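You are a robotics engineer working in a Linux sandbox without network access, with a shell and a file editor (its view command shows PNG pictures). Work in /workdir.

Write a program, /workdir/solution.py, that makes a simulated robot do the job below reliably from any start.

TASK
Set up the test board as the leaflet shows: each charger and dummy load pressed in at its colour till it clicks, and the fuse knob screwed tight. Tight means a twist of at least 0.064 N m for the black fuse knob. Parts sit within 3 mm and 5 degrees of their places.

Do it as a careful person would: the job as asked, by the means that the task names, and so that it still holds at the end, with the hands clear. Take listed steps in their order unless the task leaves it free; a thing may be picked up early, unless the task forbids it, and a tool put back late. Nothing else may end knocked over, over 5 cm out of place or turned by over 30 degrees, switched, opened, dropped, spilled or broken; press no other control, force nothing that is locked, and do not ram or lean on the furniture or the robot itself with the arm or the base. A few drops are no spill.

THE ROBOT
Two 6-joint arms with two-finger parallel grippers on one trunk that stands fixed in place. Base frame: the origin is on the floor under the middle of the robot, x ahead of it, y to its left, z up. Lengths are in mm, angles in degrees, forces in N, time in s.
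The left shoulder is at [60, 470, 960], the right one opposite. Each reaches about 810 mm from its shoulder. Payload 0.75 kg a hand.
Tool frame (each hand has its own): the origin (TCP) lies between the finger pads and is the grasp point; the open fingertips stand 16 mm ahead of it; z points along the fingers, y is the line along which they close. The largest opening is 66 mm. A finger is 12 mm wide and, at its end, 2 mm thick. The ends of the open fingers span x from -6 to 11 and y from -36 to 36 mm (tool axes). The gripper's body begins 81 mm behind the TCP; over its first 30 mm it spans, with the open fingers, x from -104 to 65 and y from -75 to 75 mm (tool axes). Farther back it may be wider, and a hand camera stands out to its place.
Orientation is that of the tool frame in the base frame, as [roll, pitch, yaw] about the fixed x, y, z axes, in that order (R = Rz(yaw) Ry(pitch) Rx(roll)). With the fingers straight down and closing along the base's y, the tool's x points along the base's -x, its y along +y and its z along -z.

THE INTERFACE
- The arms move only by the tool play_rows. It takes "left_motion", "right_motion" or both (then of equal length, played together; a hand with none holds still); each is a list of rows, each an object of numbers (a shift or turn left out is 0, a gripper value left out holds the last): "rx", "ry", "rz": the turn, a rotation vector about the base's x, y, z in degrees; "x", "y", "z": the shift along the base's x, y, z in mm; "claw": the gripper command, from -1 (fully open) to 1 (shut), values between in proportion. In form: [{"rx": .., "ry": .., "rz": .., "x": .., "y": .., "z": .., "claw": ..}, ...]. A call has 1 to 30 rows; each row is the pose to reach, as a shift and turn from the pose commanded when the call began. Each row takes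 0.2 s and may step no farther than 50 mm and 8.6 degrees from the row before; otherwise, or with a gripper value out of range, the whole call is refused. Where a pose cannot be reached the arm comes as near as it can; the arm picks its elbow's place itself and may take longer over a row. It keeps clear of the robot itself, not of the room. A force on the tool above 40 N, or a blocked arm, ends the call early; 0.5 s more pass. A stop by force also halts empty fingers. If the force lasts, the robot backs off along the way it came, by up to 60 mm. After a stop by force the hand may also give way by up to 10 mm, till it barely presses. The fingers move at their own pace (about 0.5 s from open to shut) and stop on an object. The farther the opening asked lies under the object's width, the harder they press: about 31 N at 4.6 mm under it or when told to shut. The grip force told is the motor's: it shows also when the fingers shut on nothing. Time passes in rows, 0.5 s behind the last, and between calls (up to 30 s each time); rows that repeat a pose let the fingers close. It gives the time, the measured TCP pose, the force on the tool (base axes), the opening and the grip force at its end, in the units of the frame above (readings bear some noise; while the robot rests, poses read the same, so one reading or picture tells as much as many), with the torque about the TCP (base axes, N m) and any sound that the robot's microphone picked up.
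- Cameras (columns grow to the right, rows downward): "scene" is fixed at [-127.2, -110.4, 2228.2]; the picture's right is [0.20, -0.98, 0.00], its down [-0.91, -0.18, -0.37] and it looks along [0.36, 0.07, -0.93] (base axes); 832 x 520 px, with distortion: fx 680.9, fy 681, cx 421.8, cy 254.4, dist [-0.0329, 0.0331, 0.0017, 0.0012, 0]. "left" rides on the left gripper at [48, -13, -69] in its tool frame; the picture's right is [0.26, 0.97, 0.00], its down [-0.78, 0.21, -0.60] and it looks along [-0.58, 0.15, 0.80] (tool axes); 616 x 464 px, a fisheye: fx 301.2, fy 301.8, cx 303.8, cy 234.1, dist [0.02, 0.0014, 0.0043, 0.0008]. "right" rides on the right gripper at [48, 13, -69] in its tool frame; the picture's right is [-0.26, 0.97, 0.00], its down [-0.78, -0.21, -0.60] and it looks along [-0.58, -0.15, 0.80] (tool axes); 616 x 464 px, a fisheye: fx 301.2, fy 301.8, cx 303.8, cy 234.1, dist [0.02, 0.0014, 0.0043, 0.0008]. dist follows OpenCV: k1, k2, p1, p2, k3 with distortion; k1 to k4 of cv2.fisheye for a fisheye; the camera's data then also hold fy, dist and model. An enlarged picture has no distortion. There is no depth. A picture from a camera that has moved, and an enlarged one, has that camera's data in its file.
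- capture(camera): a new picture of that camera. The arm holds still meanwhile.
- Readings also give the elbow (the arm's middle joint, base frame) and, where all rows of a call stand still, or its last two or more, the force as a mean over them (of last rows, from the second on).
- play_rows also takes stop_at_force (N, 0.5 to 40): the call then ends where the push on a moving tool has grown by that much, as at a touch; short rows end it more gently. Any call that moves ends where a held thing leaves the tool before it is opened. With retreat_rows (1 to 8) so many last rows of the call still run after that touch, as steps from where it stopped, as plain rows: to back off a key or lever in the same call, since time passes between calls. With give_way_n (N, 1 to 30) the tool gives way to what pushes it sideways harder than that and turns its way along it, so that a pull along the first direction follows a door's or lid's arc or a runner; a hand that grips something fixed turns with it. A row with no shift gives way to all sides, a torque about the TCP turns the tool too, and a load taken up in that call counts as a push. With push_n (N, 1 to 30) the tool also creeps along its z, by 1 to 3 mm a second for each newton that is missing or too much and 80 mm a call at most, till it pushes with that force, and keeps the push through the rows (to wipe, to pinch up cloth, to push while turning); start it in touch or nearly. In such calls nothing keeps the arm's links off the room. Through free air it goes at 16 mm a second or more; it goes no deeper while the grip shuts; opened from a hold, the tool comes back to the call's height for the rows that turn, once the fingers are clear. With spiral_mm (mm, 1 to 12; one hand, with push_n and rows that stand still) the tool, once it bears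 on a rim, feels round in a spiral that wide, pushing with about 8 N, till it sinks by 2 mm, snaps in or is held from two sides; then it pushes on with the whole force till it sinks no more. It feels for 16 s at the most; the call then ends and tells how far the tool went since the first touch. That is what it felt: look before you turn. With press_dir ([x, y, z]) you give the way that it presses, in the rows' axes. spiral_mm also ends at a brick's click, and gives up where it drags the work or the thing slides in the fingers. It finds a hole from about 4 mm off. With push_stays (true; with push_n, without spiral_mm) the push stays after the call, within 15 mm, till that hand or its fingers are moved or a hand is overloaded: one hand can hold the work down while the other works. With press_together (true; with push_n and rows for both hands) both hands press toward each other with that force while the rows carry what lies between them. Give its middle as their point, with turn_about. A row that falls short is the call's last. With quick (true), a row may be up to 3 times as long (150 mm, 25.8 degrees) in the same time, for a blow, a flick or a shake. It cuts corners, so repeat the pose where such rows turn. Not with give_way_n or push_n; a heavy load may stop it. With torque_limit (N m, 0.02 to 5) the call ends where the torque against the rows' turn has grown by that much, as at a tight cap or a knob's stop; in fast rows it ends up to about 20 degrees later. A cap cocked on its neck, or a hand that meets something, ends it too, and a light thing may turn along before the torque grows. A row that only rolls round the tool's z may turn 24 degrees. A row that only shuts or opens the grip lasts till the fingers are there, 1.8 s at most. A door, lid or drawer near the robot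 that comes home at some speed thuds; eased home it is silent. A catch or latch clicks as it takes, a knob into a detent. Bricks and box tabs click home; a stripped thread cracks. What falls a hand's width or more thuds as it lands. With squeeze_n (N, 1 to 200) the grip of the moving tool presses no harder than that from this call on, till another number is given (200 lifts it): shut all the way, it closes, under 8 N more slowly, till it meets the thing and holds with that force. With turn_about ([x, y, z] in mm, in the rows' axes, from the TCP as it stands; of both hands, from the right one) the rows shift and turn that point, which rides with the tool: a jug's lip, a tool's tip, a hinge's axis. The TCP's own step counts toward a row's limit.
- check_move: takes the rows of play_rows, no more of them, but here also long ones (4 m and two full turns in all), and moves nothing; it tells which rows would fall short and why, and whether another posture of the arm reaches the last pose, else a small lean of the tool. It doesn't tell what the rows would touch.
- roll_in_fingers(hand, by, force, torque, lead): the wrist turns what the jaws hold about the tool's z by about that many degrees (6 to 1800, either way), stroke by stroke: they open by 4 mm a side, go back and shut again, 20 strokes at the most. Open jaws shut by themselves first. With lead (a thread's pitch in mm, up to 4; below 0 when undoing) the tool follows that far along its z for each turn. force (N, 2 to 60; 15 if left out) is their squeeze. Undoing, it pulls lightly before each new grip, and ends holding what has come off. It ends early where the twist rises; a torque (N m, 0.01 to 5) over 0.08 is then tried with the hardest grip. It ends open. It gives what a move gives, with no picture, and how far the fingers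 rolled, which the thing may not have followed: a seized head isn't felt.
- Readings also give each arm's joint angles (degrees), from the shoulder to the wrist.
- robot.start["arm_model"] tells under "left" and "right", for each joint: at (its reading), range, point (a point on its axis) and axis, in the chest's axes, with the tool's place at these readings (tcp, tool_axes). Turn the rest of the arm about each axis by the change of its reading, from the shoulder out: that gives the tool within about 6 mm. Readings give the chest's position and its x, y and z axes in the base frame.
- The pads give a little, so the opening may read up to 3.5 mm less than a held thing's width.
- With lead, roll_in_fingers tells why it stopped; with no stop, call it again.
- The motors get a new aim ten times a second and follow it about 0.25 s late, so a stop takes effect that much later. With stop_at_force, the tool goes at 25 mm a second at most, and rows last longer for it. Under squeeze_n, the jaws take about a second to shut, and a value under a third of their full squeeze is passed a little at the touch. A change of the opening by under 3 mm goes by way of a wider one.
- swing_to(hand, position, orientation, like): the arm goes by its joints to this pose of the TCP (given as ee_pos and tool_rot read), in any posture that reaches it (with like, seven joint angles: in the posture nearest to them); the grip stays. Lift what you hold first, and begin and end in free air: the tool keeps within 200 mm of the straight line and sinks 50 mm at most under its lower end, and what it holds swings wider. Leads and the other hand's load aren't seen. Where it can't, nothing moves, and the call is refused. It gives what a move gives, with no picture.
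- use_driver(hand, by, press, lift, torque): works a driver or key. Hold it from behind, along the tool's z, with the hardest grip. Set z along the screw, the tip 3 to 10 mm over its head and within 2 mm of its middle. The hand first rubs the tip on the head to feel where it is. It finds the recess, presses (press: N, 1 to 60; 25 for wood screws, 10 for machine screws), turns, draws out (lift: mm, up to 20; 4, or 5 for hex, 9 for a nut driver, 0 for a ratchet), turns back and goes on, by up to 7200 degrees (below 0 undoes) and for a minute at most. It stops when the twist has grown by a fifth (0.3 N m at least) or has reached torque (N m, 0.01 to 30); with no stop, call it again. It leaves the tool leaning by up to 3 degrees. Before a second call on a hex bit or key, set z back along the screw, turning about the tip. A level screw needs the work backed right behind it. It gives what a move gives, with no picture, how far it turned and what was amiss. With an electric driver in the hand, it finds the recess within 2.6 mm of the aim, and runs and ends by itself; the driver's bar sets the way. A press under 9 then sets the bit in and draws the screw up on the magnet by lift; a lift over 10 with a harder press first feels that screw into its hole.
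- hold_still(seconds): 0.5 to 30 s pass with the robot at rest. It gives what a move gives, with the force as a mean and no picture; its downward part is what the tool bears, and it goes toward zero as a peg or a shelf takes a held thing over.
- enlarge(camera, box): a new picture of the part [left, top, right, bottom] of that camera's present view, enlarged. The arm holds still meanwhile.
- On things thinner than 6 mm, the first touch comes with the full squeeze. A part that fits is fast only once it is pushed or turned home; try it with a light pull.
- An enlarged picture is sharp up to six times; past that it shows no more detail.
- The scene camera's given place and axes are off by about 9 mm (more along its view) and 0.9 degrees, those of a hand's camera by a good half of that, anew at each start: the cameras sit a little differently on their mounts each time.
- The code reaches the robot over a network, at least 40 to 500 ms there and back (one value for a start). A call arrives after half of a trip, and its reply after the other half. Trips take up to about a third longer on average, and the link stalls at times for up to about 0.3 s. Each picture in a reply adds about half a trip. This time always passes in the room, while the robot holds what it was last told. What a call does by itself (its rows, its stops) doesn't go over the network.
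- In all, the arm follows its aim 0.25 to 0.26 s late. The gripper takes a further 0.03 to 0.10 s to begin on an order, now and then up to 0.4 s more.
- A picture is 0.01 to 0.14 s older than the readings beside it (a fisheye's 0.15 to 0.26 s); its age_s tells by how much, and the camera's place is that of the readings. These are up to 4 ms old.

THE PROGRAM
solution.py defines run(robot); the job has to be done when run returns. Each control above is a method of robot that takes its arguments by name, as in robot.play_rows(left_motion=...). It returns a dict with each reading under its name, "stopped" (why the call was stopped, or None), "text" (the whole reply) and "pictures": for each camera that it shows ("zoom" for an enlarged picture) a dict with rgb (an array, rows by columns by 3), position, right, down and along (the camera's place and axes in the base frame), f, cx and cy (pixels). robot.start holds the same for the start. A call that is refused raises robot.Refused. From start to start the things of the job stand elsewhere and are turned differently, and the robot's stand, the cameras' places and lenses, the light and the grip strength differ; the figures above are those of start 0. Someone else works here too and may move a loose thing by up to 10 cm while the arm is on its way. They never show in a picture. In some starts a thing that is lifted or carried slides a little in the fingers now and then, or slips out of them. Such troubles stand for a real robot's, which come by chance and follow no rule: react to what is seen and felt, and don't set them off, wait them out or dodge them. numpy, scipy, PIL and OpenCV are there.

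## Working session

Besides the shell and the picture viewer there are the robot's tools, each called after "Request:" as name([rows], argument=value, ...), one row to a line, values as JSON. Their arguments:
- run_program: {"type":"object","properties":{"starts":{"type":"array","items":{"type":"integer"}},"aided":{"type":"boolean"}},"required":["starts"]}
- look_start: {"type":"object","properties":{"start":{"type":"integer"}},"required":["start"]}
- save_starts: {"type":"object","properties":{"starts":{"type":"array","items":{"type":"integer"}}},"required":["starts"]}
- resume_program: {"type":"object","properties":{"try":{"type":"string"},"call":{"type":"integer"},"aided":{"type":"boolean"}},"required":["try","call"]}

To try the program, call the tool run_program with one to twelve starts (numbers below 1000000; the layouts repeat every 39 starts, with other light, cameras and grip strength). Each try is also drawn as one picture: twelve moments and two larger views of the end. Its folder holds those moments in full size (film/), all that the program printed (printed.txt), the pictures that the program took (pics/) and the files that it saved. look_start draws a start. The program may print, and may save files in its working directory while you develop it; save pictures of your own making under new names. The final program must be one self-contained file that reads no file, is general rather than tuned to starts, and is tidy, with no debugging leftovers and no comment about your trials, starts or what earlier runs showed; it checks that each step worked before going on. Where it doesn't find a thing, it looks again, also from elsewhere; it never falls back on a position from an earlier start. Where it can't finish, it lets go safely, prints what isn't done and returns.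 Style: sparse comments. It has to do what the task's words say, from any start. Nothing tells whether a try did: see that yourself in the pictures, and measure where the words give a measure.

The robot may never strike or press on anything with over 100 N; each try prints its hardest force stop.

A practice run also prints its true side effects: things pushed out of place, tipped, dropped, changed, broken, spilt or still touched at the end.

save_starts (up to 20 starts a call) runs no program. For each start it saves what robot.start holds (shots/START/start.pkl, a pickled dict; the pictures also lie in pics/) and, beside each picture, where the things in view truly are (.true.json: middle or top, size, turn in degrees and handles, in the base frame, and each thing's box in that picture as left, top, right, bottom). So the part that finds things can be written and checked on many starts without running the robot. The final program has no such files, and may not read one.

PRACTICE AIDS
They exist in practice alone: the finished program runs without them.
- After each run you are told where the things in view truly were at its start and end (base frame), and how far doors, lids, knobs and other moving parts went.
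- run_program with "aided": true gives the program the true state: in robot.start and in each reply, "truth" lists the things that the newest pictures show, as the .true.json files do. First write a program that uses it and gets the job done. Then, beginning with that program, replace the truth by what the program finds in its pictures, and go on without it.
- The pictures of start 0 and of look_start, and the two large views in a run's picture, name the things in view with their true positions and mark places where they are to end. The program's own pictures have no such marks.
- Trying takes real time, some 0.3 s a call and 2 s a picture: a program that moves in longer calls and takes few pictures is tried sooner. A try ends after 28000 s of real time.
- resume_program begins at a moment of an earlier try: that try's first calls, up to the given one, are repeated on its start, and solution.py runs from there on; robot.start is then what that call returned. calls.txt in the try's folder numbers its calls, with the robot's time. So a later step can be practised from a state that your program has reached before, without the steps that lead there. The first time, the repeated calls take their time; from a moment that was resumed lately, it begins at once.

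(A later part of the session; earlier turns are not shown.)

```bash
cd /workdir; ls dev dev/src runs; wc -l dev/src/*.py
```

```text
dev:
base0.py
build.sh
cache_g0.npy
cache_g1.npy
cache_g10.npy
cache_g11.npy
cache_g12.npy
cache_g13.npy
cache_g14.npy
cache_g15.npy
cache_g16.npy
cache_g17.npy
cache_g18.npy
cache_g19.npy
cache_g2.npy
cache_g20.npy
cache_g21.npy
cache_g22.npy
cache_g23.npy
cache_g24.npy
cache_g25.npy
cache_g26.npy
cache_g27.npy
cache_g28.npy
cache_g29.npy
cache_g3.npy
cache_g30.npy
cache_g31.npy
cache_g32.npy
cache_g33.npy
cache_g34.npy
cache_g35.npy
cache_g36.npy
cache_g37.npy
cache_g38.npy
cache_g4.npy
cache_g5.npy
cache_g6.npy
cache_g7.npy
cache_g8.npy
cache_g9.npy
cal2.pkl
ds.py
e1.py
e10.py
e11.py
e12.py
e13.py
e14.py
e15.py
e16.py
e17.py
e2.py
e3.py
e30.py
e30a.py
e30j.py
e33.py
e4.py
e5.py
e6.py
e7.py
e8.py
e9.py
ed.py
kin0.py
lay.py
lib.py
m_all.sh
m_run.py
mock.py
o1.txt
o2.txt
oracle.py
out.sh
picsheet.py
prof.py
reach.py
show.py
sol_024.py
src
src_024
src_027
t1.py
t10.py
t11.py
t12.py
t13.py
t14.py
t15.py
t16.py
t17.py
t18.py
t19.py
t2.py
t20.py
t21.py
t22.py
t23.py
t24.py
t25.py
t26.py
t27.py
t28.py
t29.py
t3.py
t30.py
t31.py
t32.py
t33.py
t34.py
t35.py
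t36.py
t4.py
t40.py
t41.py
t42.py
t43.py
t44.py
t4b.py
t5.py
t50.py
t51.py
t52.py
t53.py
t54.py
t55.py
t6.py
t60.py
t61.py
t62.py
t63.py
t64.py
t65.py
t66.py
t7.py
t70.py
t71.py
t72.py
t73.py
t74.py
t75.py
t8.py
t9.py
top.py
viz.py
x_common.py
x_log.py
x_res.py
x_trace.py

dev/src:
a_geom.py
b_view.py
c_arm.py
d_board.py
e_parts.py
f_bench.py
g_plan.py
h_tow.py
i_survey.py
j_job.py

runs:
002_start1
004_start0
005_start0
006_start0
007_start0
007_start12
007_start2
008_start0
009_start0
010_start0
011_start0
012_start0
013_start0
014_start0
015_start0
016_start0
017_start0
018_start20
019_start20
020_start40
020_start41
020_start42
020_start43
020_start44
020_start45
020_start46
020_start47
020_start49
020_start52
020_start54
020_start60
021_start41
021_start44
022_start41
022_start43
022_start44
022_start54
023_start41
023_start47
023_start54
023_start58
023_start74
024_start25
025_start25
026_start2
027_start85
028_start98
029_start82
030_start82
031_start82
032_start112
033_start121
034_start121
035_start143
036_start164
036_start185
036_start194
037_start195
037_start196
037_start197
037_start198
037_start200
037_start201
    91 dev/src/a_geom.py
   201 dev/src/b_view.py
   304 dev/src/c_arm.py
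   129 dev/src/d_board.py
   204 dev/src/e_parts.py
   228 dev/src/f_bench.py
   149 dev/src/g_plan.py
   129 dev/src/h_tow.py
   177 dev/src/i_survey.py
   475 dev/src/j_job.py
  2087 total
```

```bash
cd /workdir/dev; cat src/a_geom.py src/c_arm.py
```

```text
"""Sets up the charger test board: chargers first, then dummy loads, then the fuse knob."""
import copy
import itertools
from dataclasses import dataclass

import cv2
import numpy as np
from scipy import ndimage
from scipy.optimize import least_squares
from scipy.spatial.transform import Rotation

X, Y, Z = np.eye(3)
TABLE = 750.0
COLOURS = ("red", "white", "blue", "yellow", "green")
SIDES = {"left": 1, "right": -1}


class Trouble(Exception):
    """A step did not work and may be tried again."""


# ---------------------------------------------------------------- geometry

def rot(vector):
    return Rotation.from_rotvec(np.radians(vector)).as_matrix()


def rotvec(R):
    return np.degrees(Rotation.from_matrix(R).as_rotvec())


def pose(p=(0, 0, 0), R=np.eye(3)):
    T = np.eye(4)
    T[:3, :3], T[:3, 3] = R, p
    return T


def flat_pose(x, y, z, yaw):
    return pose((x, y, z), rot(Z * yaw))


def inv(T):
    return pose(-T[:3, :3].T @ T[:3, 3], T[:3, :3].T)


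def apply(T, points):
    return np.asarray(points, float) @ T[:3, :3].T + T[:3, 3]


def shifted(T, shift):
    return pose(T[:3, 3] + shift, T[:3, :3])


def turned(T, vector, about):
    R = rot(vector)
    return pose(about + R @ (T[:3, 3] - about), R @ T[:3, :3])


def norm(v):
    return np.linalg.norm(v, axis=-1)


def unit(v):
    return v / np.maximum(norm(v), 1e-9)[..., None]


def heading(v):
    return np.degrees(np.arctan2(v[..., 1], v[..., 0]))


def wrap(angle):
    return (angle + 180) % 360 - 180


def angle_between(a, b):
    return np.degrees(np.arccos(np.clip(unit(a) @ unit(b), -1, 1)))


def turn_onto(a, b):
    """The smallest rotation vector that takes direction a to b."""
    return unit(np.cross(a, b)) * angle_between(a, b)


def gap(A, B):
    """Distance and angle between two poses."""
    return norm(A[:3, 3] - B[:3, 3]), 2 * np.degrees(np.arcsin(min(np.linalg.norm(A[:3, :3] - B[:3, :3]) / 8 ** 0.5, 1)))


def corners(low, high):
    return np.array(list(itertools.product(*zip(low, high))), float)


# ---------------------------------------------------------------- arms

UPPER, FORE, HAND = np.array([60.0, 0, 300]), 300.0, 199.7
JOINT_LOW = np.array([-170, -95, 24, -160, 14, -168.0])
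JOINT_HIGH = np.array([170, 69, 165, 160, 118, 168.0])
FRICTION = np.array([0.22, 0.65, 0.42, 0.13, 0.1, 0.28])     # lag of a moving joint, degrees
SAG = np.array([0, -1.0, -0.55, 0, 0, 0])
STIFFNESS = np.array([80, 200, 200, 60, 80, 17.0])          # N m per radian
PACE = np.array([0.21, 0.21, 0.21, 0.15, 0.15, 0.13])        # rows per degree
PARKED = np.array([0.0, -40, 122, 0, 98, 0])
OPEN = 66.0
ZOOM_FIELD = np.array([255.0, 195])                         # how far from a picture's centre zooms reach
PAD = np.array([4.0, 0, 11])                                # middle of the pads' touch, in the tool's frame


def shoulder(side):
    return np.array([60.0, 470 * SIDES[side], 959.9])


def spin(axis, angle):
    """Rotation matrices about y (axis 1) or z (axis 2) for any array of angles."""
    angle = np.radians(angle)
    i, j = (2, 0) if axis == 1 else (0, 1)
    R = np.zeros(np.shape(angle) + (3, 3))
    R[..., axis, axis] = 1
    R[..., i, i] = R[..., j, j] = np.cos(angle)
    R[..., j, i], R[..., i, j] = np.sin(angle), -np.sin(angle)
    return R


def chain(side, q):
    """Elbow, wrist and tool pose for joint angles (last axis)."""
    q = np.moveaxis(np.asarray(q, float), -1, 0)
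    waist = spin(2, q[0])
    elbow = shoulder(side) + waist @ spin(1, q[1]) @ UPPER
    fore = waist @ spin(1, q[1] + q[2])
    wrist = elbow + FORE * fore[..., 2]
    T = np.zeros(q.shape[1:] + (4, 4))
    T[..., :3, :3] = fore @ spin(2, q[3]) @ spin(1, q[4]) @ spin(2, q[5])
    T[..., :3, 3], T[..., 3, 3] = wrist + HAND * T[..., :3, 2], 1
    return elbow, wrist, T


def forward(side, q):
    return chain(side, q)[2]


def inverse(side, T):
    """Joint angles (elbow up, wrist bent forward) for tool poses; a stretched elbow where out of reach."""
    w = T[..., :3, 3] - HAND * T[..., :3, 2] - shoulder(side)
    a, d, lean = norm(UPPER), norm(w), np.degrees(np.arctan2(UPPER[0], UPPER[2]))
    bend = np.arccos(np.clip((d ** 2 - a ** 2 - FORE ** 2) / (2 * a * FORE), -1, 1))
    upper = np.arctan2(norm(w[..., :2]), w[..., 2]) - np.arctan2(FORE * np.sin(bend), a + FORE * np.cos(bend))
    q = [heading(w), np.degrees(upper) - lean, np.degrees(bend) + lean]
    M = np.swapaxes(spin(2, q[0]) @ spin(1, q[1] + q[2]), -1, -2) @ T[..., :3, :3]
    q += [heading(M[..., :, 2]), np.degrees(np.arccos(np.clip(M[..., 2, 2], -1, 1))),
          np.degrees(np.arctan2(M[..., 2, 1], -M[..., 2, 0]))]
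    return np.stack(q, -1)


def tool_axes(yaw, tilt=0.0, roll=0.0):
    """Fingers down, leaning by tilt toward the heading yaw, then rolled about their own axis."""
    return spin(2, yaw) @ spin(1, 180 - np.asarray(tilt, float)) @ spin(2, roll)


# Sections of a finger (z, then the extent in x and in y) and boxes around the rest of the hand, in the tool's frame.
FINGER = np.array([(16.5, -1, 11, 0, 2.5), (-33, -18, 18, 3, 20), (-48, -26, 30, 5, 27), (-81, -25, 26, 6, 29)])
HAND_BOXES = [((-26, -79, -104), (26, 79, -77)), ((36, -28, -94), (70, 28, -62)), ((-109, -26, -151), (-30, 26, -104)),
              ((-40, -45, -170), (45, 45, -104)), ((-38, -38, -240), (38, 38, -170))]


def shell(low, high, step):
    """Points on the surface of a box."""
    points = np.array(list(itertools.product(*(np.linspace(a, b, int(np.ceil((b - a) / step)) + 1) for a, b in zip(low, high)))))
    return points[np.any(np.isclose(points, low) | np.isclose(points, high), 1)]


def finger_points():
    points = []
    for z in np.r_[16.5:-20:-4, -26:-82:-7.5]:
        x0, x1, y0, y1 = (np.interp(-z, -FINGER[:, 0], column) for column in FINGER.T[1:])
        points.append(np.insert(shell((x0, y0), (x1, y1), 6 if z > -20 else 13), 2, z, 1))
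    return np.vstack(points)


FINGER_POINTS = finger_points()
BODY_POINTS = np.vstack([shell(low, high, 18 if high[2] > -80 else 28) for low, high in HAND_BOXES])


def hand_points(width):
    finger = FINGER_POINTS + Y * width / 2
    return np.vstack([finger, finger * (1, -1, 1), BODY_POINTS])


class Arm:
    """One arm, with what has been learned about its base, joint offsets, camera mount and friction."""

    def __init__(self, robot, side):
        self.robot, self.side = robot, side
        self.offset, self.mount, self.stand = np.zeros(6), np.eye(4), np.eye(4)
        self.sag, self.friction = SAG.copy(), FRICTION.copy()
        self.white, self.clicks = None, 0
        self.part, self.held, self.span = None, None, 0.0
        self.read(robot.start)
        self.command = self.q.copy()
        self.lens = robot.start["pictures"][side]
        self.camera_place = inv(forward(side, self.q)) @ View(self.lens).T

    def read(self, reply):
        R = Rotation.from_euler("xyz", reply[self.side + "_tool_rot"], degrees=True).as_matrix()
        self.q = inverse(self.side, pose(reply[self.side + "_ee_pos"], R))
        self.force = np.array(reply[self.side + "_ft_force"])
        self.torque = np.array(reply[self.side + "_ft_torque"])
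        self.width = reply[self.side + "_gripper_width"]

    def call(self, control, **arguments):
        try:
            reply = control(**arguments)
        except self.robot.Refused as refusal:
            raise Trouble("the robot refused: " + str(refusal)) from refusal
        if self.side + "_ee_pos" in reply:
            self.read(reply)
        heard = " ".join(row for row in reply["text"].splitlines() if row.startswith("heard"))
        self.clicks += heard.count("snap") - heard.count("pop")
        return reply

    def tool_at(self, q):
        return self.stand @ forward(self.side, q + self.offset)

    @property
    def tool(self):
        return self.tool_at(self.q)

    @property
    def camera(self):
        return self.camera_place @ self.mount

    def joints(self, T):
        return inverse(self.side, inv(self.stand) @ T) - self.offset

    def jacobian(self, q, point):
        """Millimetres of a point that rides on the tool, and degrees of turn, per degree of each joint."""
        moves = self.tool_at(q + 1e-3 * np.eye(6)) @ inv(self.tool_at(q))
        return np.array([np.r_[apply(M, point) - point, rotvec(M[:3, :3])] for M in moves]).T / 1e-3

    def slack(self, T):
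        """Roughly in degrees, how far tool poses keep from the limits of joints and reach, from the trunk and from the shelf."""
        q = self.joints(T)
        reach = norm(T[..., :3, 3] - HAND * T[..., :3, 2] - shoulder(self.side))
        elbow = SIDES[self.side] * norm(UPPER) * np.sin(np.radians(q[..., 1] + 11.3)) * np.sin(np.radians(q[..., 0]))
        limits = [np.minimum(q - JOINT_LOW, JOINT_HIGH - q).min(-1), (603 - reach) / 2, (T[..., 0, 3] - 240) / 2, (95 - elbow) / 3]
        return np.min(limits, 0)

    def play(self, commands, width=None, **options):
        """Plays joint commands as rows, with one opening for all or one for each; returns why the robot stopped, if it did."""
        path, last = [], self.command
        for q, opening in zip(commands, np.broadcast_to(width, len(commands))):
            probes = forward(self.side, np.linspace(last, q, 5))
            rows = 4 * (np.array([gap(*probes[k:k + 2]) for k in range(4)]) / (46, 8)).max()
            rows = abs(q[5] - last[5]) / 22 if np.array_equal(q[:5], last[:5]) else max(rows, np.abs(q - last).max() / 9)
            path += [(step, opening) for step in np.linspace(last, q, int(rows) + 2)[1:]]
            last = q
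        for k in range(0, len(path), 30):
            start, rows = forward(self.side, self.command), []
            for q, opening in path[k:k + 30]:
                T = forward(self.side, q)
                values = np.r_[T[:3, 3] - start[:3, 3], rotvec(T[:3, :3] @ start[:3, :3].T)]
                rows.append(dict(zip(("x", "y", "z", "rx", "ry", "rz"), values.round(4).tolist())))
                if opening is not None:
                    rows[-1]["claw"] = float(np.clip(1 - 2 * opening / OPEN, -1, 1))
            stopped = self.call(self.robot.play_rows, **{self.side + "_motion": rows}, **options)["stopped"]
            self.command = self.q.copy() if stopped else q
            if stopped:
                if "now the measured" not in stopped:
                    self.anchor()
                return stopped
        return None

    def anchor(self):
        """Makes the robot's commanded pose a known one; only for free air."""
        T = forward(self.side, self.q)
        angles = Rotation.from_matrix(T[:3, :3]).as_euler("xyz", degrees=True)
        self.command = self.q.copy()
        self.call(self.robot.swing_to, hand=self.side, position=T[:3, 3].tolist(), orientation=angles.tolist())

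    def lead(self, q, way=0):
        """How far the command must be ahead of joints that move that way; the shoulder's grows with its load."""
        out = norm((chain(self.side, q)[1] - shoulder(self.side))[:2]) / 400 - 1
        return self.sag + way * self.friction + np.array([0, 0.68, 0, 0, 0, 0]) * out * (0.55 * way - 1)

    def follow(self, path, learn=True, width=None, **options):
        """Moves along joint positions, leading each joint by its sag and friction."""
        commands, start, last, way = [], self.q, self.q, np.zeros(6)
        for q in path:
            way = np.where(np.abs(q - last) > 0.02, np.sign(q - last), way)
            commands.append(q + self.lead(q, way))
            last = q
        stopped = self.play(commands + commands[-1:], width, **options)
        if learn and not stopped:
            error = np.clip(self.command - self.q - self.lead(self.q, way), -1, 1) * np.abs(way)
            self.sag = self.sag + (0.45 if np.abs(self.q - start).max() > 4 else 0.25) * error
            self.friction = np.clip(self.friction + 0.07 * error * way, 0.5 * FRICTION, 1.7 * FRICTION)
        return stopped

    def straight(self, T, step=20.0, start=None):
        """Joint positions along the straight line to a pose."""
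        start = self.tool if start is None else start
        distance, angle = gap(start, T)
        turn = rotvec(T[:3, :3] @ start[:3, :3].T)
        parts = np.linspace(0, 1, int(max(distance / step, angle / (0.3 * step))) + 2)[1:]
        return self.joints(np.array([pose(start[:3, 3] + t * (T[:3, 3] - start[:3, 3]), rot(t * turn) @ start[:3, :3])
                                     for t in parts]))

    def move(self, T, step=20.0, **options):
        path = self.straight(T, step)
        if np.abs(np.diff(np.vstack([self.q, path]), axis=0)).max() > 40 or path[:, 2].min() < 13:
            raise Trouble("the arm cannot follow that line")
        self.go(path, **options)

    def lift(self, **options):
        """Raises the hand straight up, slowly at first."""
        self.go(self.joints(np.array([shifted(self.tool, Z * rise) for rise in (4, 9, 15, 22, 30, 42, 55)])), **options)

    def go(self, path, **options):
        stopped = self.follow(path, **options)
        if stopped:
            raise Trouble("the arm was stopped: " + stopped)

    def settle(self, T, point=PAD, within=(1.0, 1.5), angle=1.5, tries=8, glide=Z):
        """Corrects in small steps, each with few joints, till the tool's point is where the pose puts it.

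        within gives the tolerances across the direction glide and in height."""
        weights = np.diag(1 / np.r_[within[0], within, [angle] * 3])
        weights[:2, 2] = -glide[:2] / glide[2] / within[0]
        for attempt in range(tries + 1):
            now = self.tool
            miss = weights @ np.r_[apply(T, point) - apply(now, point), rotvec(T[:3, :3] @ now[:3, :3].T)]
            worst = max(norm(miss[:2]), abs(miss[2]), norm(miss[3:]))
            if worst < 1 + 0.06 * attempt or attempt == tries:
                return worst
            J = weights @ self.jacobian(self.q, apply(now, point))
            options = []
            for used in itertools.product((0, 1), repeat=6):
                step = np.linalg.lstsq(J * used, miss, rcond=None)[0]
                options.append((norm(miss - J @ step) ** 2 + 0.1 ** 2 * ((J * used) ** 2).sum(), step))
            self.go([self.q + min(options[1:], key=lambda option: option[0])[1]])

    def strain(self, force, point, q=None):
        """How far the joints' commands must lead for a point of the tool to push with that force."""
        slopes = self.jacobian(self.q if q is None else q, point)[:3]
        return np.degrees(np.degrees(slopes).T @ force / 1000 / STIFFNESS)

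    def grip(self, width, **options):
        self.play([self.command] * 2, width, **options)

    def relax(self):
        """Takes the strain out of the joints, but for a light push down."""
        easy = self.q + self.lead(self.q) + self.strain(-Z * 3, apply(self.tool, PAD))
        self.play(list(np.linspace(self.command, easy, int(np.abs(easy - self.command).max() / 1.5) + 2)[1:]) + [easy] * 2)

    def let_go(self, opening):
        self.relax()
        self.grip(opening)
        self.lift()

    def outline(self, width):
        """Points on the hand and on what it holds, in the tool's frame."""
        points = hand_points(width)
        return points if self.part is None else np.vstack([points, apply(self.held, self.part.kind.shell)])

    def mask_hand(self, view, tool, width, grow):
        for sign in (-1, 1):
            finger = (FINGER_POINTS + Y * width / 2) * (1, sign, 1)
            for piece in (finger[finger[:, 2] > -34], finger[finger[:, 2] < -33]):
                view.hide(apply(tool, piece), grow)

    def sight(self, tools, points, width=OPEN):
        """The share of the points that the camera would see from each of the tool poses."""
        view = View(self.lens, self.camera)
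        self.mask_hand(view, np.eye(4), width, 3)
        if self.part is not None:
            view.hide(apply(self.held, self.part.kind.hull))
        pixels = view.project((points - tools[:, None, :3, 3]) @ tools[:, :3, :3])
        return (view.free(pixels) & np.all(np.abs(pixels - view.centre) < ZOOM_FIELD, -1)).mean(1)

    def look(self, points):
        """An enlarged picture around the points."""
        whole = View(self.lens, self.tool @ self.camera)
        pixels = np.clip(whole.project(points), whole.centre - ZOOM_FIELD, whole.centre + ZOOM_FIELD)
        half = np.clip(np.ptp(pixels, axis=0).max() / 2, 50, ZOOM_FIELD)
        slack = ZOOM_FIELD - half
        middle = np.clip((pixels.min(0) + pixels.max(0)) / 2, whole.centre - slack, whole.centre + slack)
        box = [int(v) for v in np.r_[middle - half, middle + half]]
        view = View(self.call(self.robot.enlarge, camera=self.side, box=box)["pictures"]["zoom"], white=self.white)
        view.arm, view.q, view.width, view.told = self, self.q, self.width, inv(forward(self.side, self.q)) @ view.T
        self.place(view)
        return view

    def place(self, view):
        """Gives a view its camera's place as it is known now, and hides the fingers in it."""
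        tool = self.tool_at(view.q)
        view.T, view.hidden = tool @ view.told @ self.mount, np.zeros_like(view.hidden)
        self.mask_hand(view, tool, view.width, 4)
```

```bash
cd /workdir/dev; cat src/j_job.py
```

```text
# ---------------------------------------------------------------- the job

PATIENCE = 8                    # failures allowed for each part
MOST_TOWS = 8
FUSE_LENGTH = 11.0              # of the knob's stem, up to its thread
THREAD = 4.0                    # how far the knob sinks as it is screwed in
FULL_TURN = 720                 # the degrees that this takes at least
TIGHT = 0.075                   # N m over the twist of the free-running knob; 0.064 is asked for
KNOB_SQUEEZE = 12               # so light that the fingers slip on the knob once it is well tight
PUSHES = {CHARGER: (13, 25), LOAD: (9, 21), KNOB: (4, 4)}       # N, at least and at most
FINGERTIP = np.array([5.0, 0, 16.5])


class Job(Surveyor):
    def __init__(self, robot):
        super().__init__(robot)
        self.tows, self.placed_for, self.current = 0, None, None
        self.screwed, self.twists, self.tight = 0, [], False

    # The board

    def haul(self, arm, handle, route):
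        """Draws the gripped board along a route, leading the soft joints by as much force as it proves to need."""
        bench = self.bench
        hold, extra, stride, clicks = inv(bench.board) @ arm.tool, -Z * 3, 10, arm.clicks
        for _ in range(len(route) // 2 + 8):
            here = apply(bench.board, handle)
            length = min(stride, norm(route[-1] - here))
            if length < 6:
                return
            ahead = route[norm(route - here).argmin():]
            way = unit(next((point for point in ahead[1:] if norm(point - here) > stride), route[-1]) - here)
            boards = towed(bench.board, handle, here + np.linspace(0, length, int(length / 5) + 2)[:, None] * way)
            path, commands = arm.joints(boards @ hold), []
            for q, board in zip(path, boards):
                strain = arm.strain(towing_force(board, handle, way) + extra, apply(board @ hold, PAD), q)
                commands.append(q + strain + arm.lead(q, np.clip(10 * unit(path[-1] - path[0]) + strain / 2, -1, 1)))
            ramp = np.linspace(arm.command, commands[0], int(np.abs(commands[0] - arm.command).max() / 1.5) + 2)[1:]
            stopped, pad = arm.play(list(ramp) + commands[1:] + commands[-1:]), apply(arm.tool, PAD)
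            miss = (apply(boards[-1] @ hold, PAD) - pad) * (1, 1, 0)
            bench.set_board(towed(bench.board, handle, here + way * length - miss))
            trace('haul', place_of(bench.board), miss, extra, arm.command - arm.q, arm.width)
            if stopped or not 31 < arm.width < 40:
                raise Trouble("the board does not follow")
            if arm.clicks < clicks:
                return
            give = arm.jacobian(arm.q, pad)[:2] @ np.array([arm.strain(axis, pad) for axis in (X, Y)]).T
            extra[:2] = np.clip(extra[:2] + 0.7 * np.linalg.solve(give + 0.5 * np.eye(2), miss[:2]), -10, 10)
            stride = 40 if miss @ way < 0.6 * length else 10

    def reseat(self, arm, back):
        """Presses the gripped charger down and back upright, since towing pries it up a little."""
        arm.relax()
        self.press(arm, apply(arm.tool, PAD), (18, 26), arm.clicks + self.unlatched(), 0.5 * back - Z)

    def place_board(self, parts):
        """Tows the board by a mounted charger, if need be, to where the arms can do the work on these parts."""
        while self.tows < MOST_TOWS and any(part.colour in HANDLES for part in self.bench.mounted()):
            tow = Placing(self.bench, self.arms, parts).search(self.random)
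            if tow is None:
                return
            arm, tool, width = tow.arm, self.bench.board @ tow.hold, 2 * CHARGER.half[0]
            trace('tow', tow.cost, tow.part.name, arm.side, len(tow.route), tow.route[0], tow.route[-1], tow.hold[2, 2])
            self.tows += 1
            try:
                self.travel(arm, arm.joints(shifted(tool, Z * 70)), width + GAPS[1] + 2)
                self.take(arm, tow.part, tool, width + GAPS[1] + 2, [width])
                try:
                    self.haul(arm, SOCKETS[tow.part.colour], tow.route)
                    self.reseat(arm, unit(tow.route[-2] - tow.route[-1]))
                finally:
                    arm.let_go(width + GAPS[1] + 2)
            except Trouble as trouble:
                print("Towing failed:", trouble)
                self.recover()
            trace('expected', place_of(self.bench.board))
            self.find_board()
            trace('found', place_of(self.bench.board))

    # Taking and laying down

    def take(self, arm, part, tool, opening, widths):
        """Lowers the fingers from above a tool pose and closes them on the part, which should be of a width between these."""
        above = shifted(tool, Z * 32)
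        arm.move(shifted(tool, Z * max(arm.tool[2, 3] - tool[2, 3] - 4, 44)), width=opening)
        arm.move(above, 10)
        arm.settle(above, within=(1.2, 3))
        arm.move(shifted(tool, Z * 2), 6)
        miss = arm.settle(tool, tries=5)
        if miss > 2.8:
            raise Trouble("the fingers did not get down around the " + part.name)
        arm.grip(0)
        trace('gripped', part.name, arm.side, miss, arm.width, widths, arm.q)
        if not min(widths) - 4.5 < arm.width < max(widths) + 2:
            arm.grip(opening)
            raise Trouble("the fingers did not close on the " + part.name)

    def fetch(self, part, plan):
        """Looks from above the grasp and takes the part; returns the plan used, or None if the part has been moved."""
        bench, arm, grasps = self.bench, plan.arm, self.bench.grasps[part.kind]
        back = plan.tool[:3, 2] * (-1, -1, 0)
        shifts = np.array([Z * rise + back * away for rise in (50, 70, 95, 125) for away in (0, 35, 70, 110)])
        looks = np.array([shifted(plan.tool, shift) for shift in shifts])
        clear = (Relief(bench.heights(), (4,), 6).room(looks, hand_points(OPEN)) > 0) & (arm.slack(looks) > 0)
        merit = arm.sight(looks, apply(part.T, shell(part.kind.low - 6, part.kind.high + 6, 8))) + 2 * clear - norm(shifts) / 600
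        self.travel(arm, arm.joints(looks[merit.argmax()]), OPEN)
        before = part.T
        bench.refine(arm.look(apply(part.T, corners(part.kind.low + part.kind.tip - 22, part.kind.high + 22))), part)
        trace('refined', part.name, part.sure, gap(before, part.T))
        if not part.sure:
            raise Trouble("the " + part.name + " is no longer where it was")
        planned, plan = plan, Planner(bench, [arm], part, plan.tool).best(arm, plan.onward, plan.stopover)
        if plan.merit == -np.inf or np.any(np.array(gap(plan.tool, planned.tool)) > (20, 30)):
            return None
        bench.misses.setdefault((part, arm), np.zeros(len(grasps.lean)))[plan.grasp] += 1
        part.sure, part.leads = False, [part.T]
        self.take(arm, part, plan.tool, plan.opening, (grasps.width[plan.grasp], grasps.span[plan.grasp]))
        trace('plan', grasps.lean[plan.grasp], plan.merit, plan.stopover is not None)
        astray = inv(arm.tool) @ plan.tool
        astray = turned(pose((apply(astray, PAD) - PAD) * (1, 0, 1)), rotvec(astray[:3, :3]) * Y, PAD)
        arm.part, arm.held, arm.span, part.held = part, astray @ grasps.held[plan.grasp], round(arm.width + 1), True
        arm.lift()
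        return plan

    def check_grip(self, arm):
        if arm.width < arm.span - 6:
            raise Trouble("the " + arm.part.name + " has slipped out")

    def look_at_held(self, arm, more):
        """Finds how the part sits between the fingers, in a picture that also shows some more points."""
        part = arm.part
        view = arm.look(np.vstack([apply(arm.tool @ arm.held, corners(part.kind.low + part.kind.tip - 6, part.kind.high + 6)), more]))
        self.check_grip(arm)
        fit = fit_held(view, part, arm.tool, arm.held)
        trace('held', part.name, fit.share, fit.count, (inv(arm.tool) @ fit.T - arm.held)[:3, 3], rotvec((inv(arm.tool) @ fit.T)[:3, :3] @ arm.held[:3, :3].T))
        if fit.share > 0.45:
            arm.held = inv(arm.tool) @ fit.T
        for piece in (part.kind.body, part.kind.stem_box):
            view.hide(apply(arm.tool @ arm.held, piece), 5)
        return view

    def release(self, arm, opening):
        part, arm.part = arm.part, None
        part.T = arm.tool @ arm.held
        part.held, part.leads = False, [part.T]
        arm.let_go(opening)

    def lay_down(self, arm, stopover=None):
        part = arm.part
        planner = Planner(self.bench, [], part)
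        choices = [[stopover]] * (stopover is not None) + [list(planner.stopovers(self.random, 80, up)) for up in (False, True)]
        target = next(filter(None, (planner.target(arm, poses) for poses in choices)), None)
        if target is None:
            raise Trouble("there is no place to lay down the " + part.name)
        rest, opening = target
        tool = rest @ inv(arm.held)
        self.travel(arm, arm.joints(shifted(tool, Z * 45)))
        self.look_at_held(arm, rest[None, :3, 3])
        tool = (planner.target(arm, [rest]) or (tool @ arm.held,))[0] @ inv(arm.held)
        lowest = min(apply(tool @ arm.held, part.kind.hull)[:, 2].min(), apply(tool, hand_points(arm.span))[:, 2].min())
        arm.move(shifted(tool, Z * (TABLE + 10 - lowest)), 10)
        arm.move(shifted(tool, Z * (TABLE + 0.5 - lowest)), 4)
        self.release(arm, opening)
        self.bench.misses = {key: misses for key, misses in self.bench.misses.items() if key[0] is not part}

    # Mounting

    def find_seat(self, view, part):
        """Where the part's seat is, as seen in a close view."""
        bench = self.bench
        base = next((other for other in bench.parts if other.kind is CHARGER and other.colour == part.colour), None)
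        for other in bench.mounted():
            if other is not base:
                view.hide(apply(other.T, other.kind.body), 8)
        if part.kind is LOAD:
            guesses = base.T, align(view, base, [base.T], 8)[0][1]
            fit = max((fit_part(view, base, T, False, sigma=(4, 4, 0.8, 0.5, 0.5, 1)) for T in guesses), key=Fit.merit)
            board = fit.T @ inv(base.T) @ bench.board
        else:
            fit = max((fit_board(view, bench.board, rough, sigma=(4, 4, 0.8, 0.4, 0.4, 0.6)) for rough in (False, True)), key=Fit.merit)
            board = fit.T
        trace('seat', fit.share, fit.count, (board @ part.seat - bench.board @ part.seat)[:3, 3], rotvec(board[:3, :3] @ bench.board[:3, :3].T))
        if fit.share < 0.55 or fit.count < 25 or gap(board @ part.seat, bench.board @ part.seat)[0] > 9:
            self.find_board()
            raise Trouble("the seat of the " + part.name + " was not where it should be")
        return board @ part.seat

    def unlatched(self):
        """How many mounted plugs have come loose: each one clicks as it takes and pops as it gives way."""
        return sum(part.kind is not KNOB for part in self.bench.mounted()) - sum(arm.clicks for arm in self.arms)

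    def press(self, arm, point, forces, clicks, way=-Z):
        """Presses with the least of the forces, then harder till the arm has heard so many clicks in all; tells whether it has."""
        base, ramp = arm.command.copy(), list(np.arange(0, forces[0], 2.5)[1:])
        for force in range(forces[0], forces[1] + 1, 4):
            if arm.play([base + arm.strain(way * f, point) for f in ramp + [force] * 3]) or arm.clicks >= clicks:
                break
            ramp = []
        trace('pressed', force, arm.clicks >= clicks)
        return arm.clicks >= clicks

    def vantage(self, arm, entry, seat):
        """A tool pose over the entry from which the held part doesn't hide its seat."""
        marks = apply(seat, rectangle((0, 0, 0), (18, 12), 0, 6)[:, :3])
        shifts = np.array(list(itertools.product((0, -30, 30), (0, -20, 20, -40, 40), (25, 45, 70)))) @ self.bench.board[:3, :3].T
        ways = np.array([[shifted(entry, Z * 22 + (shift - Z * 22) * share) for shift in shifts] for share in (1, 0.66, 0.33)])
        clear = (Relief(self.bench.heights(), (2,), 5).room(ways, arm.outline(arm.width)) > 0) & (arm.slack(ways) > 0)
        return ways[0, np.argmax(np.minimum(arm.sight(ways[0], marks, arm.width), 0.7) - norm(shifts) / 160 + 2 * clear.all(0))]

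    def plug_in(self, arm, seat, entry):
        """Leads the held part's stem into its hole and presses the part home."""
        part, kind, clicks = arm.part, arm.part.kind, arm.clicks
        sweep = arm.jacobian(arm.q, seat[:3, 3])[:3, 1]
        glide, depth = sweep / sweep[2], kind.stem - THREAD * (kind is KNOB)
        hover = shifted(entry, glide * 4.5 + self.random.normal(0, 0.25 * min(part.failures, 3), 3) * (1, 1, 0))

        def tip():
            return apply(inv(seat) @ arm.tool @ arm.held, kind.tip)

        def enter(level):
            """Passes a rim by a turn of the shoulder alone, so that no other joint's friction can spoil the aim."""
            miss = arm.settle(shifted(hover, -Z * level), apply(arm.held, kind.tip), (0.5, 2.2), 1.3, 12, glide)
            trace('hover', miss, tip(), arm.q)
            arm.go([arm.q + np.eye(6)[1] * (tip()[2] + level + 3) / -sweep[2] * share for share in (0.3, 0.6, 1)], learn=False)
            trace('in', tip())

        def sink(level):
            arm.go(arm.straight(shifted(arm.tool, -Z * (tip()[2] + level)), 3), learn=False)
            trace('down', level, tip())

        above = shifted(hover, Z * 17)
        arm.go(np.vstack([arm.straight(above, 12), arm.straight(shifted(hover, Z), 5, above)]))
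        enter(0)
        sink(min(depth, 8))
        if tip()[2] > -3 and (kind is not LOAD or norm(tip()[:2]) > 3):
            raise Trouble("the " + part.name + " did not find its hole")
        if kind is KNOB:
            enter(FUSE_LENGTH)
        if kind is not LOAD:
            sink(depth)
        clicked = self.press(arm, seat[:3, 3], PUSHES[kind], clicks + 1)
        trace('home', clicked, tip())
        self.check_grip(arm)
        if not (tip()[2] < 2.5 - depth if kind is KNOB else clicked):
            raise Trouble("the " + part.name + " did not go home")

    def insert(self, arm):
        """Puts the held part into its seat, or lays it down if it can't get there as it is held."""
        part, kind = arm.part, arm.part.kind
        planner, seat, looked = Planner(self.bench, [], part), self.bench.board @ part.seat, None
        for _ in range(3):
            target = planner.target(arm, [seat])
            if target is None:
                return self.lay_down(arm)
            seat, opening = target
            entry = shifted(seat, Z * kind.stem) @ inv(arm.held)
            if looked is not None and np.all(np.array(gap(entry, looked)) < (12, 9)):
                break
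            self.travel(arm, arm.joints(self.vantage(arm, entry, seat)))
            seat, looked = self.find_seat(self.look_at_held(arm, apply(seat, corners((-45, -45, 0), (45, 45, 0)))), part), entry
        else:
            raise Trouble("the " + part.name + " keeps shifting between the fingers")

        self.plug_in(arm, seat, entry)
        part.done = part.sure = part.sunk = True
        try:
            self.release(arm, opening)
        finally:
            part.T = self.bench.board @ part.seat

    def press_home(self, part):
        """Presses on the top of a mounted part that may have come loose."""
        top, relief = apply(part.T, Z * part.kind.height), Relief(self.bench.heights([part]), above=4)
        tools = np.array([pose(top - R @ FINGERTIP, R) for R in itertools.starmap(
            tool_axes, itertools.product(range(0, 360, 20), range(0, 50, 8), (0, 180)))])
        merits = np.array([rate(arm, tools, np.array(-8), relief)[0] + 6 * -tools[:, 2, 2] for arm in self.arms])
        if merits.max() == -np.inf:
            raise Trouble("the " + part.name + " is out of reach")
        arm, tool = self.arms[merits.max(1).argmax()], tools[merits.max(0).argmax()]
        tool = shifted(tool, Z * (top[2] - apply(tool, hand_points(0))[:, 2].min()))
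        self.travel(arm, arm.joints(shifted(tool, Z * 40)), 0)
        arm.move(shifted(tool, Z * 8), 8)
        arm.settle(shifted(tool, Z * 6), FINGERTIP)
        arm.move(tool, 3, learn=False)
        self.press(arm, top, (13, 21), arm.clicks + self.unlatched())
        arm.move(shifted(tool, Z * 50), 10, learn=False)

    def tighten(self, knob):
        """Screws the knob in by strokes of the wrist alone, till the fingers slip on it."""
        turns = np.arange(42, -43, -6)
        tools = self.bench.board @ screwing_tools(turns)
        options = []
        for arm in self.arms:
            runs = ndimage.label((arm.slack(tools) > 1.5) & (arm.slack(pose(Z * 50) @ tools) > 0))[0]
            options += [(min(np.sum(runs == k), 10), arm.slack(tools[runs == k]).mean(), arm, runs == k) for k in range(1, runs.max() + 1)]
        count, _, arm, chosen = max(options + [(0, 0, None, None)], key=lambda option: option[:2])
        if count < 4:
            self.placed_for = None
            raise Trouble("the knob is out of reach")
        tool, stroke = tools[chosen][0], np.ptp(turns[chosen])
        self.travel(arm, arm.joints(shifted(tools[chosen][chosen.sum() // 2], Z * 55)), OPEN)
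        view = arm.look(apply(knob.T, corners((-40, -40, 0), (40, 40, 18))))
        for other in self.bench.mounted():
            if other is not knob:
                view.hide(apply(other.T, other.kind.body), 8)
        fit = max((fit_part(view, knob, shifted(knob.T, Z * rise), False, sigma=(2, 2, 2, 1, 1, 1)) for rise in (0, THREAD)), key=Fit.merit)
        trace('knob', fit.share, fit.count, (fit.T - knob.T)[:3, 3], stroke, arm.side)
        if fit.share < 0.4 or norm((fit.T - knob.T)[:2, 3]) > 5:
            self.find_board()
            raise Trouble("the knob was not seen in its holder")
        tool = shifted(tool, (fit.T - knob.T)[:3, 3] * (1, 1, 0))
        arm.move(shifted(tool, Z * 50), width=38)
        arm.move(shifted(tool, Z * 24), 8)
        arm.settle(shifted(tool, Z * 22), Z * 10, (1, 3))
        arm.move(shifted(tool, Z), 6)
        base, roll = None, np.eye(6)[5]
        try:
            for _ in range(max(FULL_TURN - self.screwed, 0) // stroke + 14):
                if base is None or gap(arm.tool, tool)[0] > 4:
                    arm.grip(38)
                    if arm.settle(tool, Z * 10, (0.7, 1.5), 1.2) > 3:
                        raise Trouble("the fingers did not get down around the knob")
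                    base = arm.q + arm.lead(arm.q)
                turn = stroke if self.screwed + stroke < FULL_TURN else min(stroke, 30)
                start = base + roll * (stroke - turn) / 2
                steps = [(arm.command, 36), (start, 36), (start, 36), (start, 0), (start, 0)] + [(start + roll * turn, 0)] * 2
                if arm.play(*zip(*steps), squeeze_n=KNOB_SQUEEZE + 4 * (self.screwed > 1.4 * FULL_TURN)) or arm.width < 21:
                    break
                self.screwed += turn
                self.twists.append((self.screwed, -arm.torque @ arm.tool[:3, 2]))
                trace('stroke', self.screwed, arm.width, self.twists[-1][1], (arm.command - arm.q)[5], arm.tool[:3, 3] - tool[:3, 3])
                free, late = ([twist for turned_by, twist in self.twists if (turned_by > FULL_TURN) == after] for after in (False, True))
                self.tight = len(late) >= 4 and np.mean(late[-4:]) > np.median(free) + TIGHT
                if self.tight:
                    break
        finally:
            arm.grip(38, squeeze_n=200)
        arm.lift()
        if not self.tight:
            raise Trouble("the knob did not get tight")

    # The order of the work

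    def check_mounted(self):
        """Looks whether the topmost plug of each colour is still in its seat; any that isn't is to be mounted again."""
        view = self.find_board()
        for colour in COLOURS:
            for part in [part for part in self.bench.mounted()[::-1] if part.colour == colour]:
                if self.seated(part, view):
                    break
                print("The", part.name, "has left its seat.")
                part.done, part.sure, part.leads = False, False, []
                self.arms[0].clicks += min(self.unlatched(), 0)

    def secure(self):
        """Presses the plugs home again, beginning with those nearest to the hand that was last at work."""
        hand = max(self.arms, key=lambda arm: norm(arm.q - PARKED)).tool[:3, 3]
        self.check_mounted()
        tops = {part.colour: part for part in self.bench.mounted() if part.kind is not KNOB}
        for part in sorted(tops.values(), key=lambda part: norm(part.T[:3, 3] - hand)):
            if self.unlatched() > 0:
                self.press_home(part)
        self.arms[0].clicks += self.unlatched()

    def recover(self):
        """Brings the hands up into free air after something went wrong."""
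        for arm in self.arms:
            part = arm.part
            if part is not None:
                arm.grip(0)
                part.T = arm.tool @ arm.held
                if arm.width < arm.span - 6:
                    arm.part, part.held, part.sure, part.leads = None, False, False, []
                    part.T[2, 3] = TABLE
            if arm.tool[2, 3] < 900:
                start = arm.tool
                for rise in (12, 30, 55):
                    arm.follow(arm.straight(shifted(start, Z * rise), 8), learn=False)

    def advance(self, parts):
        """Takes the next step with one of the parts."""
        bench = self.bench
        for arm in self.arms:
            if arm.part is not None:
                self.current = arm.part
                return self.insert(arm) if arm.part.failures % 4 < 3 else self.lay_down(arm)
        waiting = [part for part in bench.parts if not part.done and part.failures < PATIENCE]
        for self.current in sorted(waiting, key=lambda part: 0 if part.T is None else -part.T[1, 3]):
            self.find(self.current)
            if self.current.done:
                return
        self.current = max(parts, key=lambda part: -part.failures)
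        stage = parts[0].kind, [part for part in bench.parts[:5] if part.done and part.colour in HANDLES]
        if self.placed_for != stage:
            self.placed_for = stage
            self.place_board(waiting)
        planners = [Planner(bench, self.arms, part) for part in parts]
        plans = [planner.direct() for planner in planners]
        if max(plan.merit for plan in plans) < 3:
            plans = [max(plan, planner.indirect(self.random), key=lambda p: p.merit - 16 * (p.stopover is not None))
                     for plan, planner in zip(plans, planners)]
        plan, self.current = max(zip(plans, parts), key=lambda pair: pair[0].merit - 3 * pair[1].failures + HANDLES.get(pair[1].colour, 0) * (pair[1].kind is CHARGER))
        if plan.merit == -np.inf:
            self.placed_for, bench.clutter, bench.ground = None, max(bench.clutter - 35, 35), None
            bench.grasps[self.current.kind] = Grasps(self.current.kind, self.random)
            raise Trouble("there is no way to mount the " + self.current.name)
        plan = self.fetch(self.current, plan)
        if plan is None:
            self.current.failures += 0.3
        elif plan.stopover is None:
            self.insert(plan.arm)
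        else:
            self.current.failures += 0.5
            self.lay_down(plan.arm, plan.stopover)

    def pending(self):
        """The parts of the leaflet's earliest step that isn't finished."""
        parts = self.bench.parts
        ready = [part for part in parts if not part.done and part.failures < PATIENCE and
                 (part.kind is not LOAD or parts[COLOURS.index(part.colour)].done)]
        return [part for part in ready if part.kind is ready[0].kind]

    def work(self):
        knob, prepared, checked, setbacks = self.bench.parts[-1], False, [], 0
        for _ in range(150):
            self.current = None
            try:
                if not prepared:
                    self.prepare()
                    prepared = True
                elif self.unlatched() > 0 and not any(arm.part for arm in self.arms):
                    self.secure()
                elif self.pending():
                    self.advance(self.pending())
                elif knob.done and not self.tight and knob.failures < PATIENCE:
                    self.current = knob
                    if self.placed_for is None:
                        self.place_board([])
                    self.tighten(knob)
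                elif checked != self.bench.mounted():
                    checked = self.bench.mounted()
                    self.check_mounted()
                else:
                    return
            except Trouble as trouble:
                print("Trying again:", trouble)
                if self.current is not None:
                    self.current.failures += 1
                elif (setbacks := setbacks + 1) > PATIENCE:
                    return
                self.recover()

    def finish(self):
        """Lays down what is still held, takes the hands away and tells how the job stands."""
        for arm in sorted(self.arms, key=lambda arm: arm.part is None):
            for _ in range(3):
                try:
                    if arm.part is not None:
                        self.lay_down(arm)
                    if norm(arm.q - PARKED) > 8:
                        self.park(arm)
                except Trouble:
                    self.recover()
        undone = ["the " + part.name + " is not mounted" for part in self.bench.parts if not part.done]
        undone += ["the knob is not tight"] * (not self.tight)
        print("Not done: " + ", ".join(undone) if undone else "The board is set up.")


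def run(robot):
    job = Job(robot)
    try:
        job.work()
    finally:
        job.finish()
```

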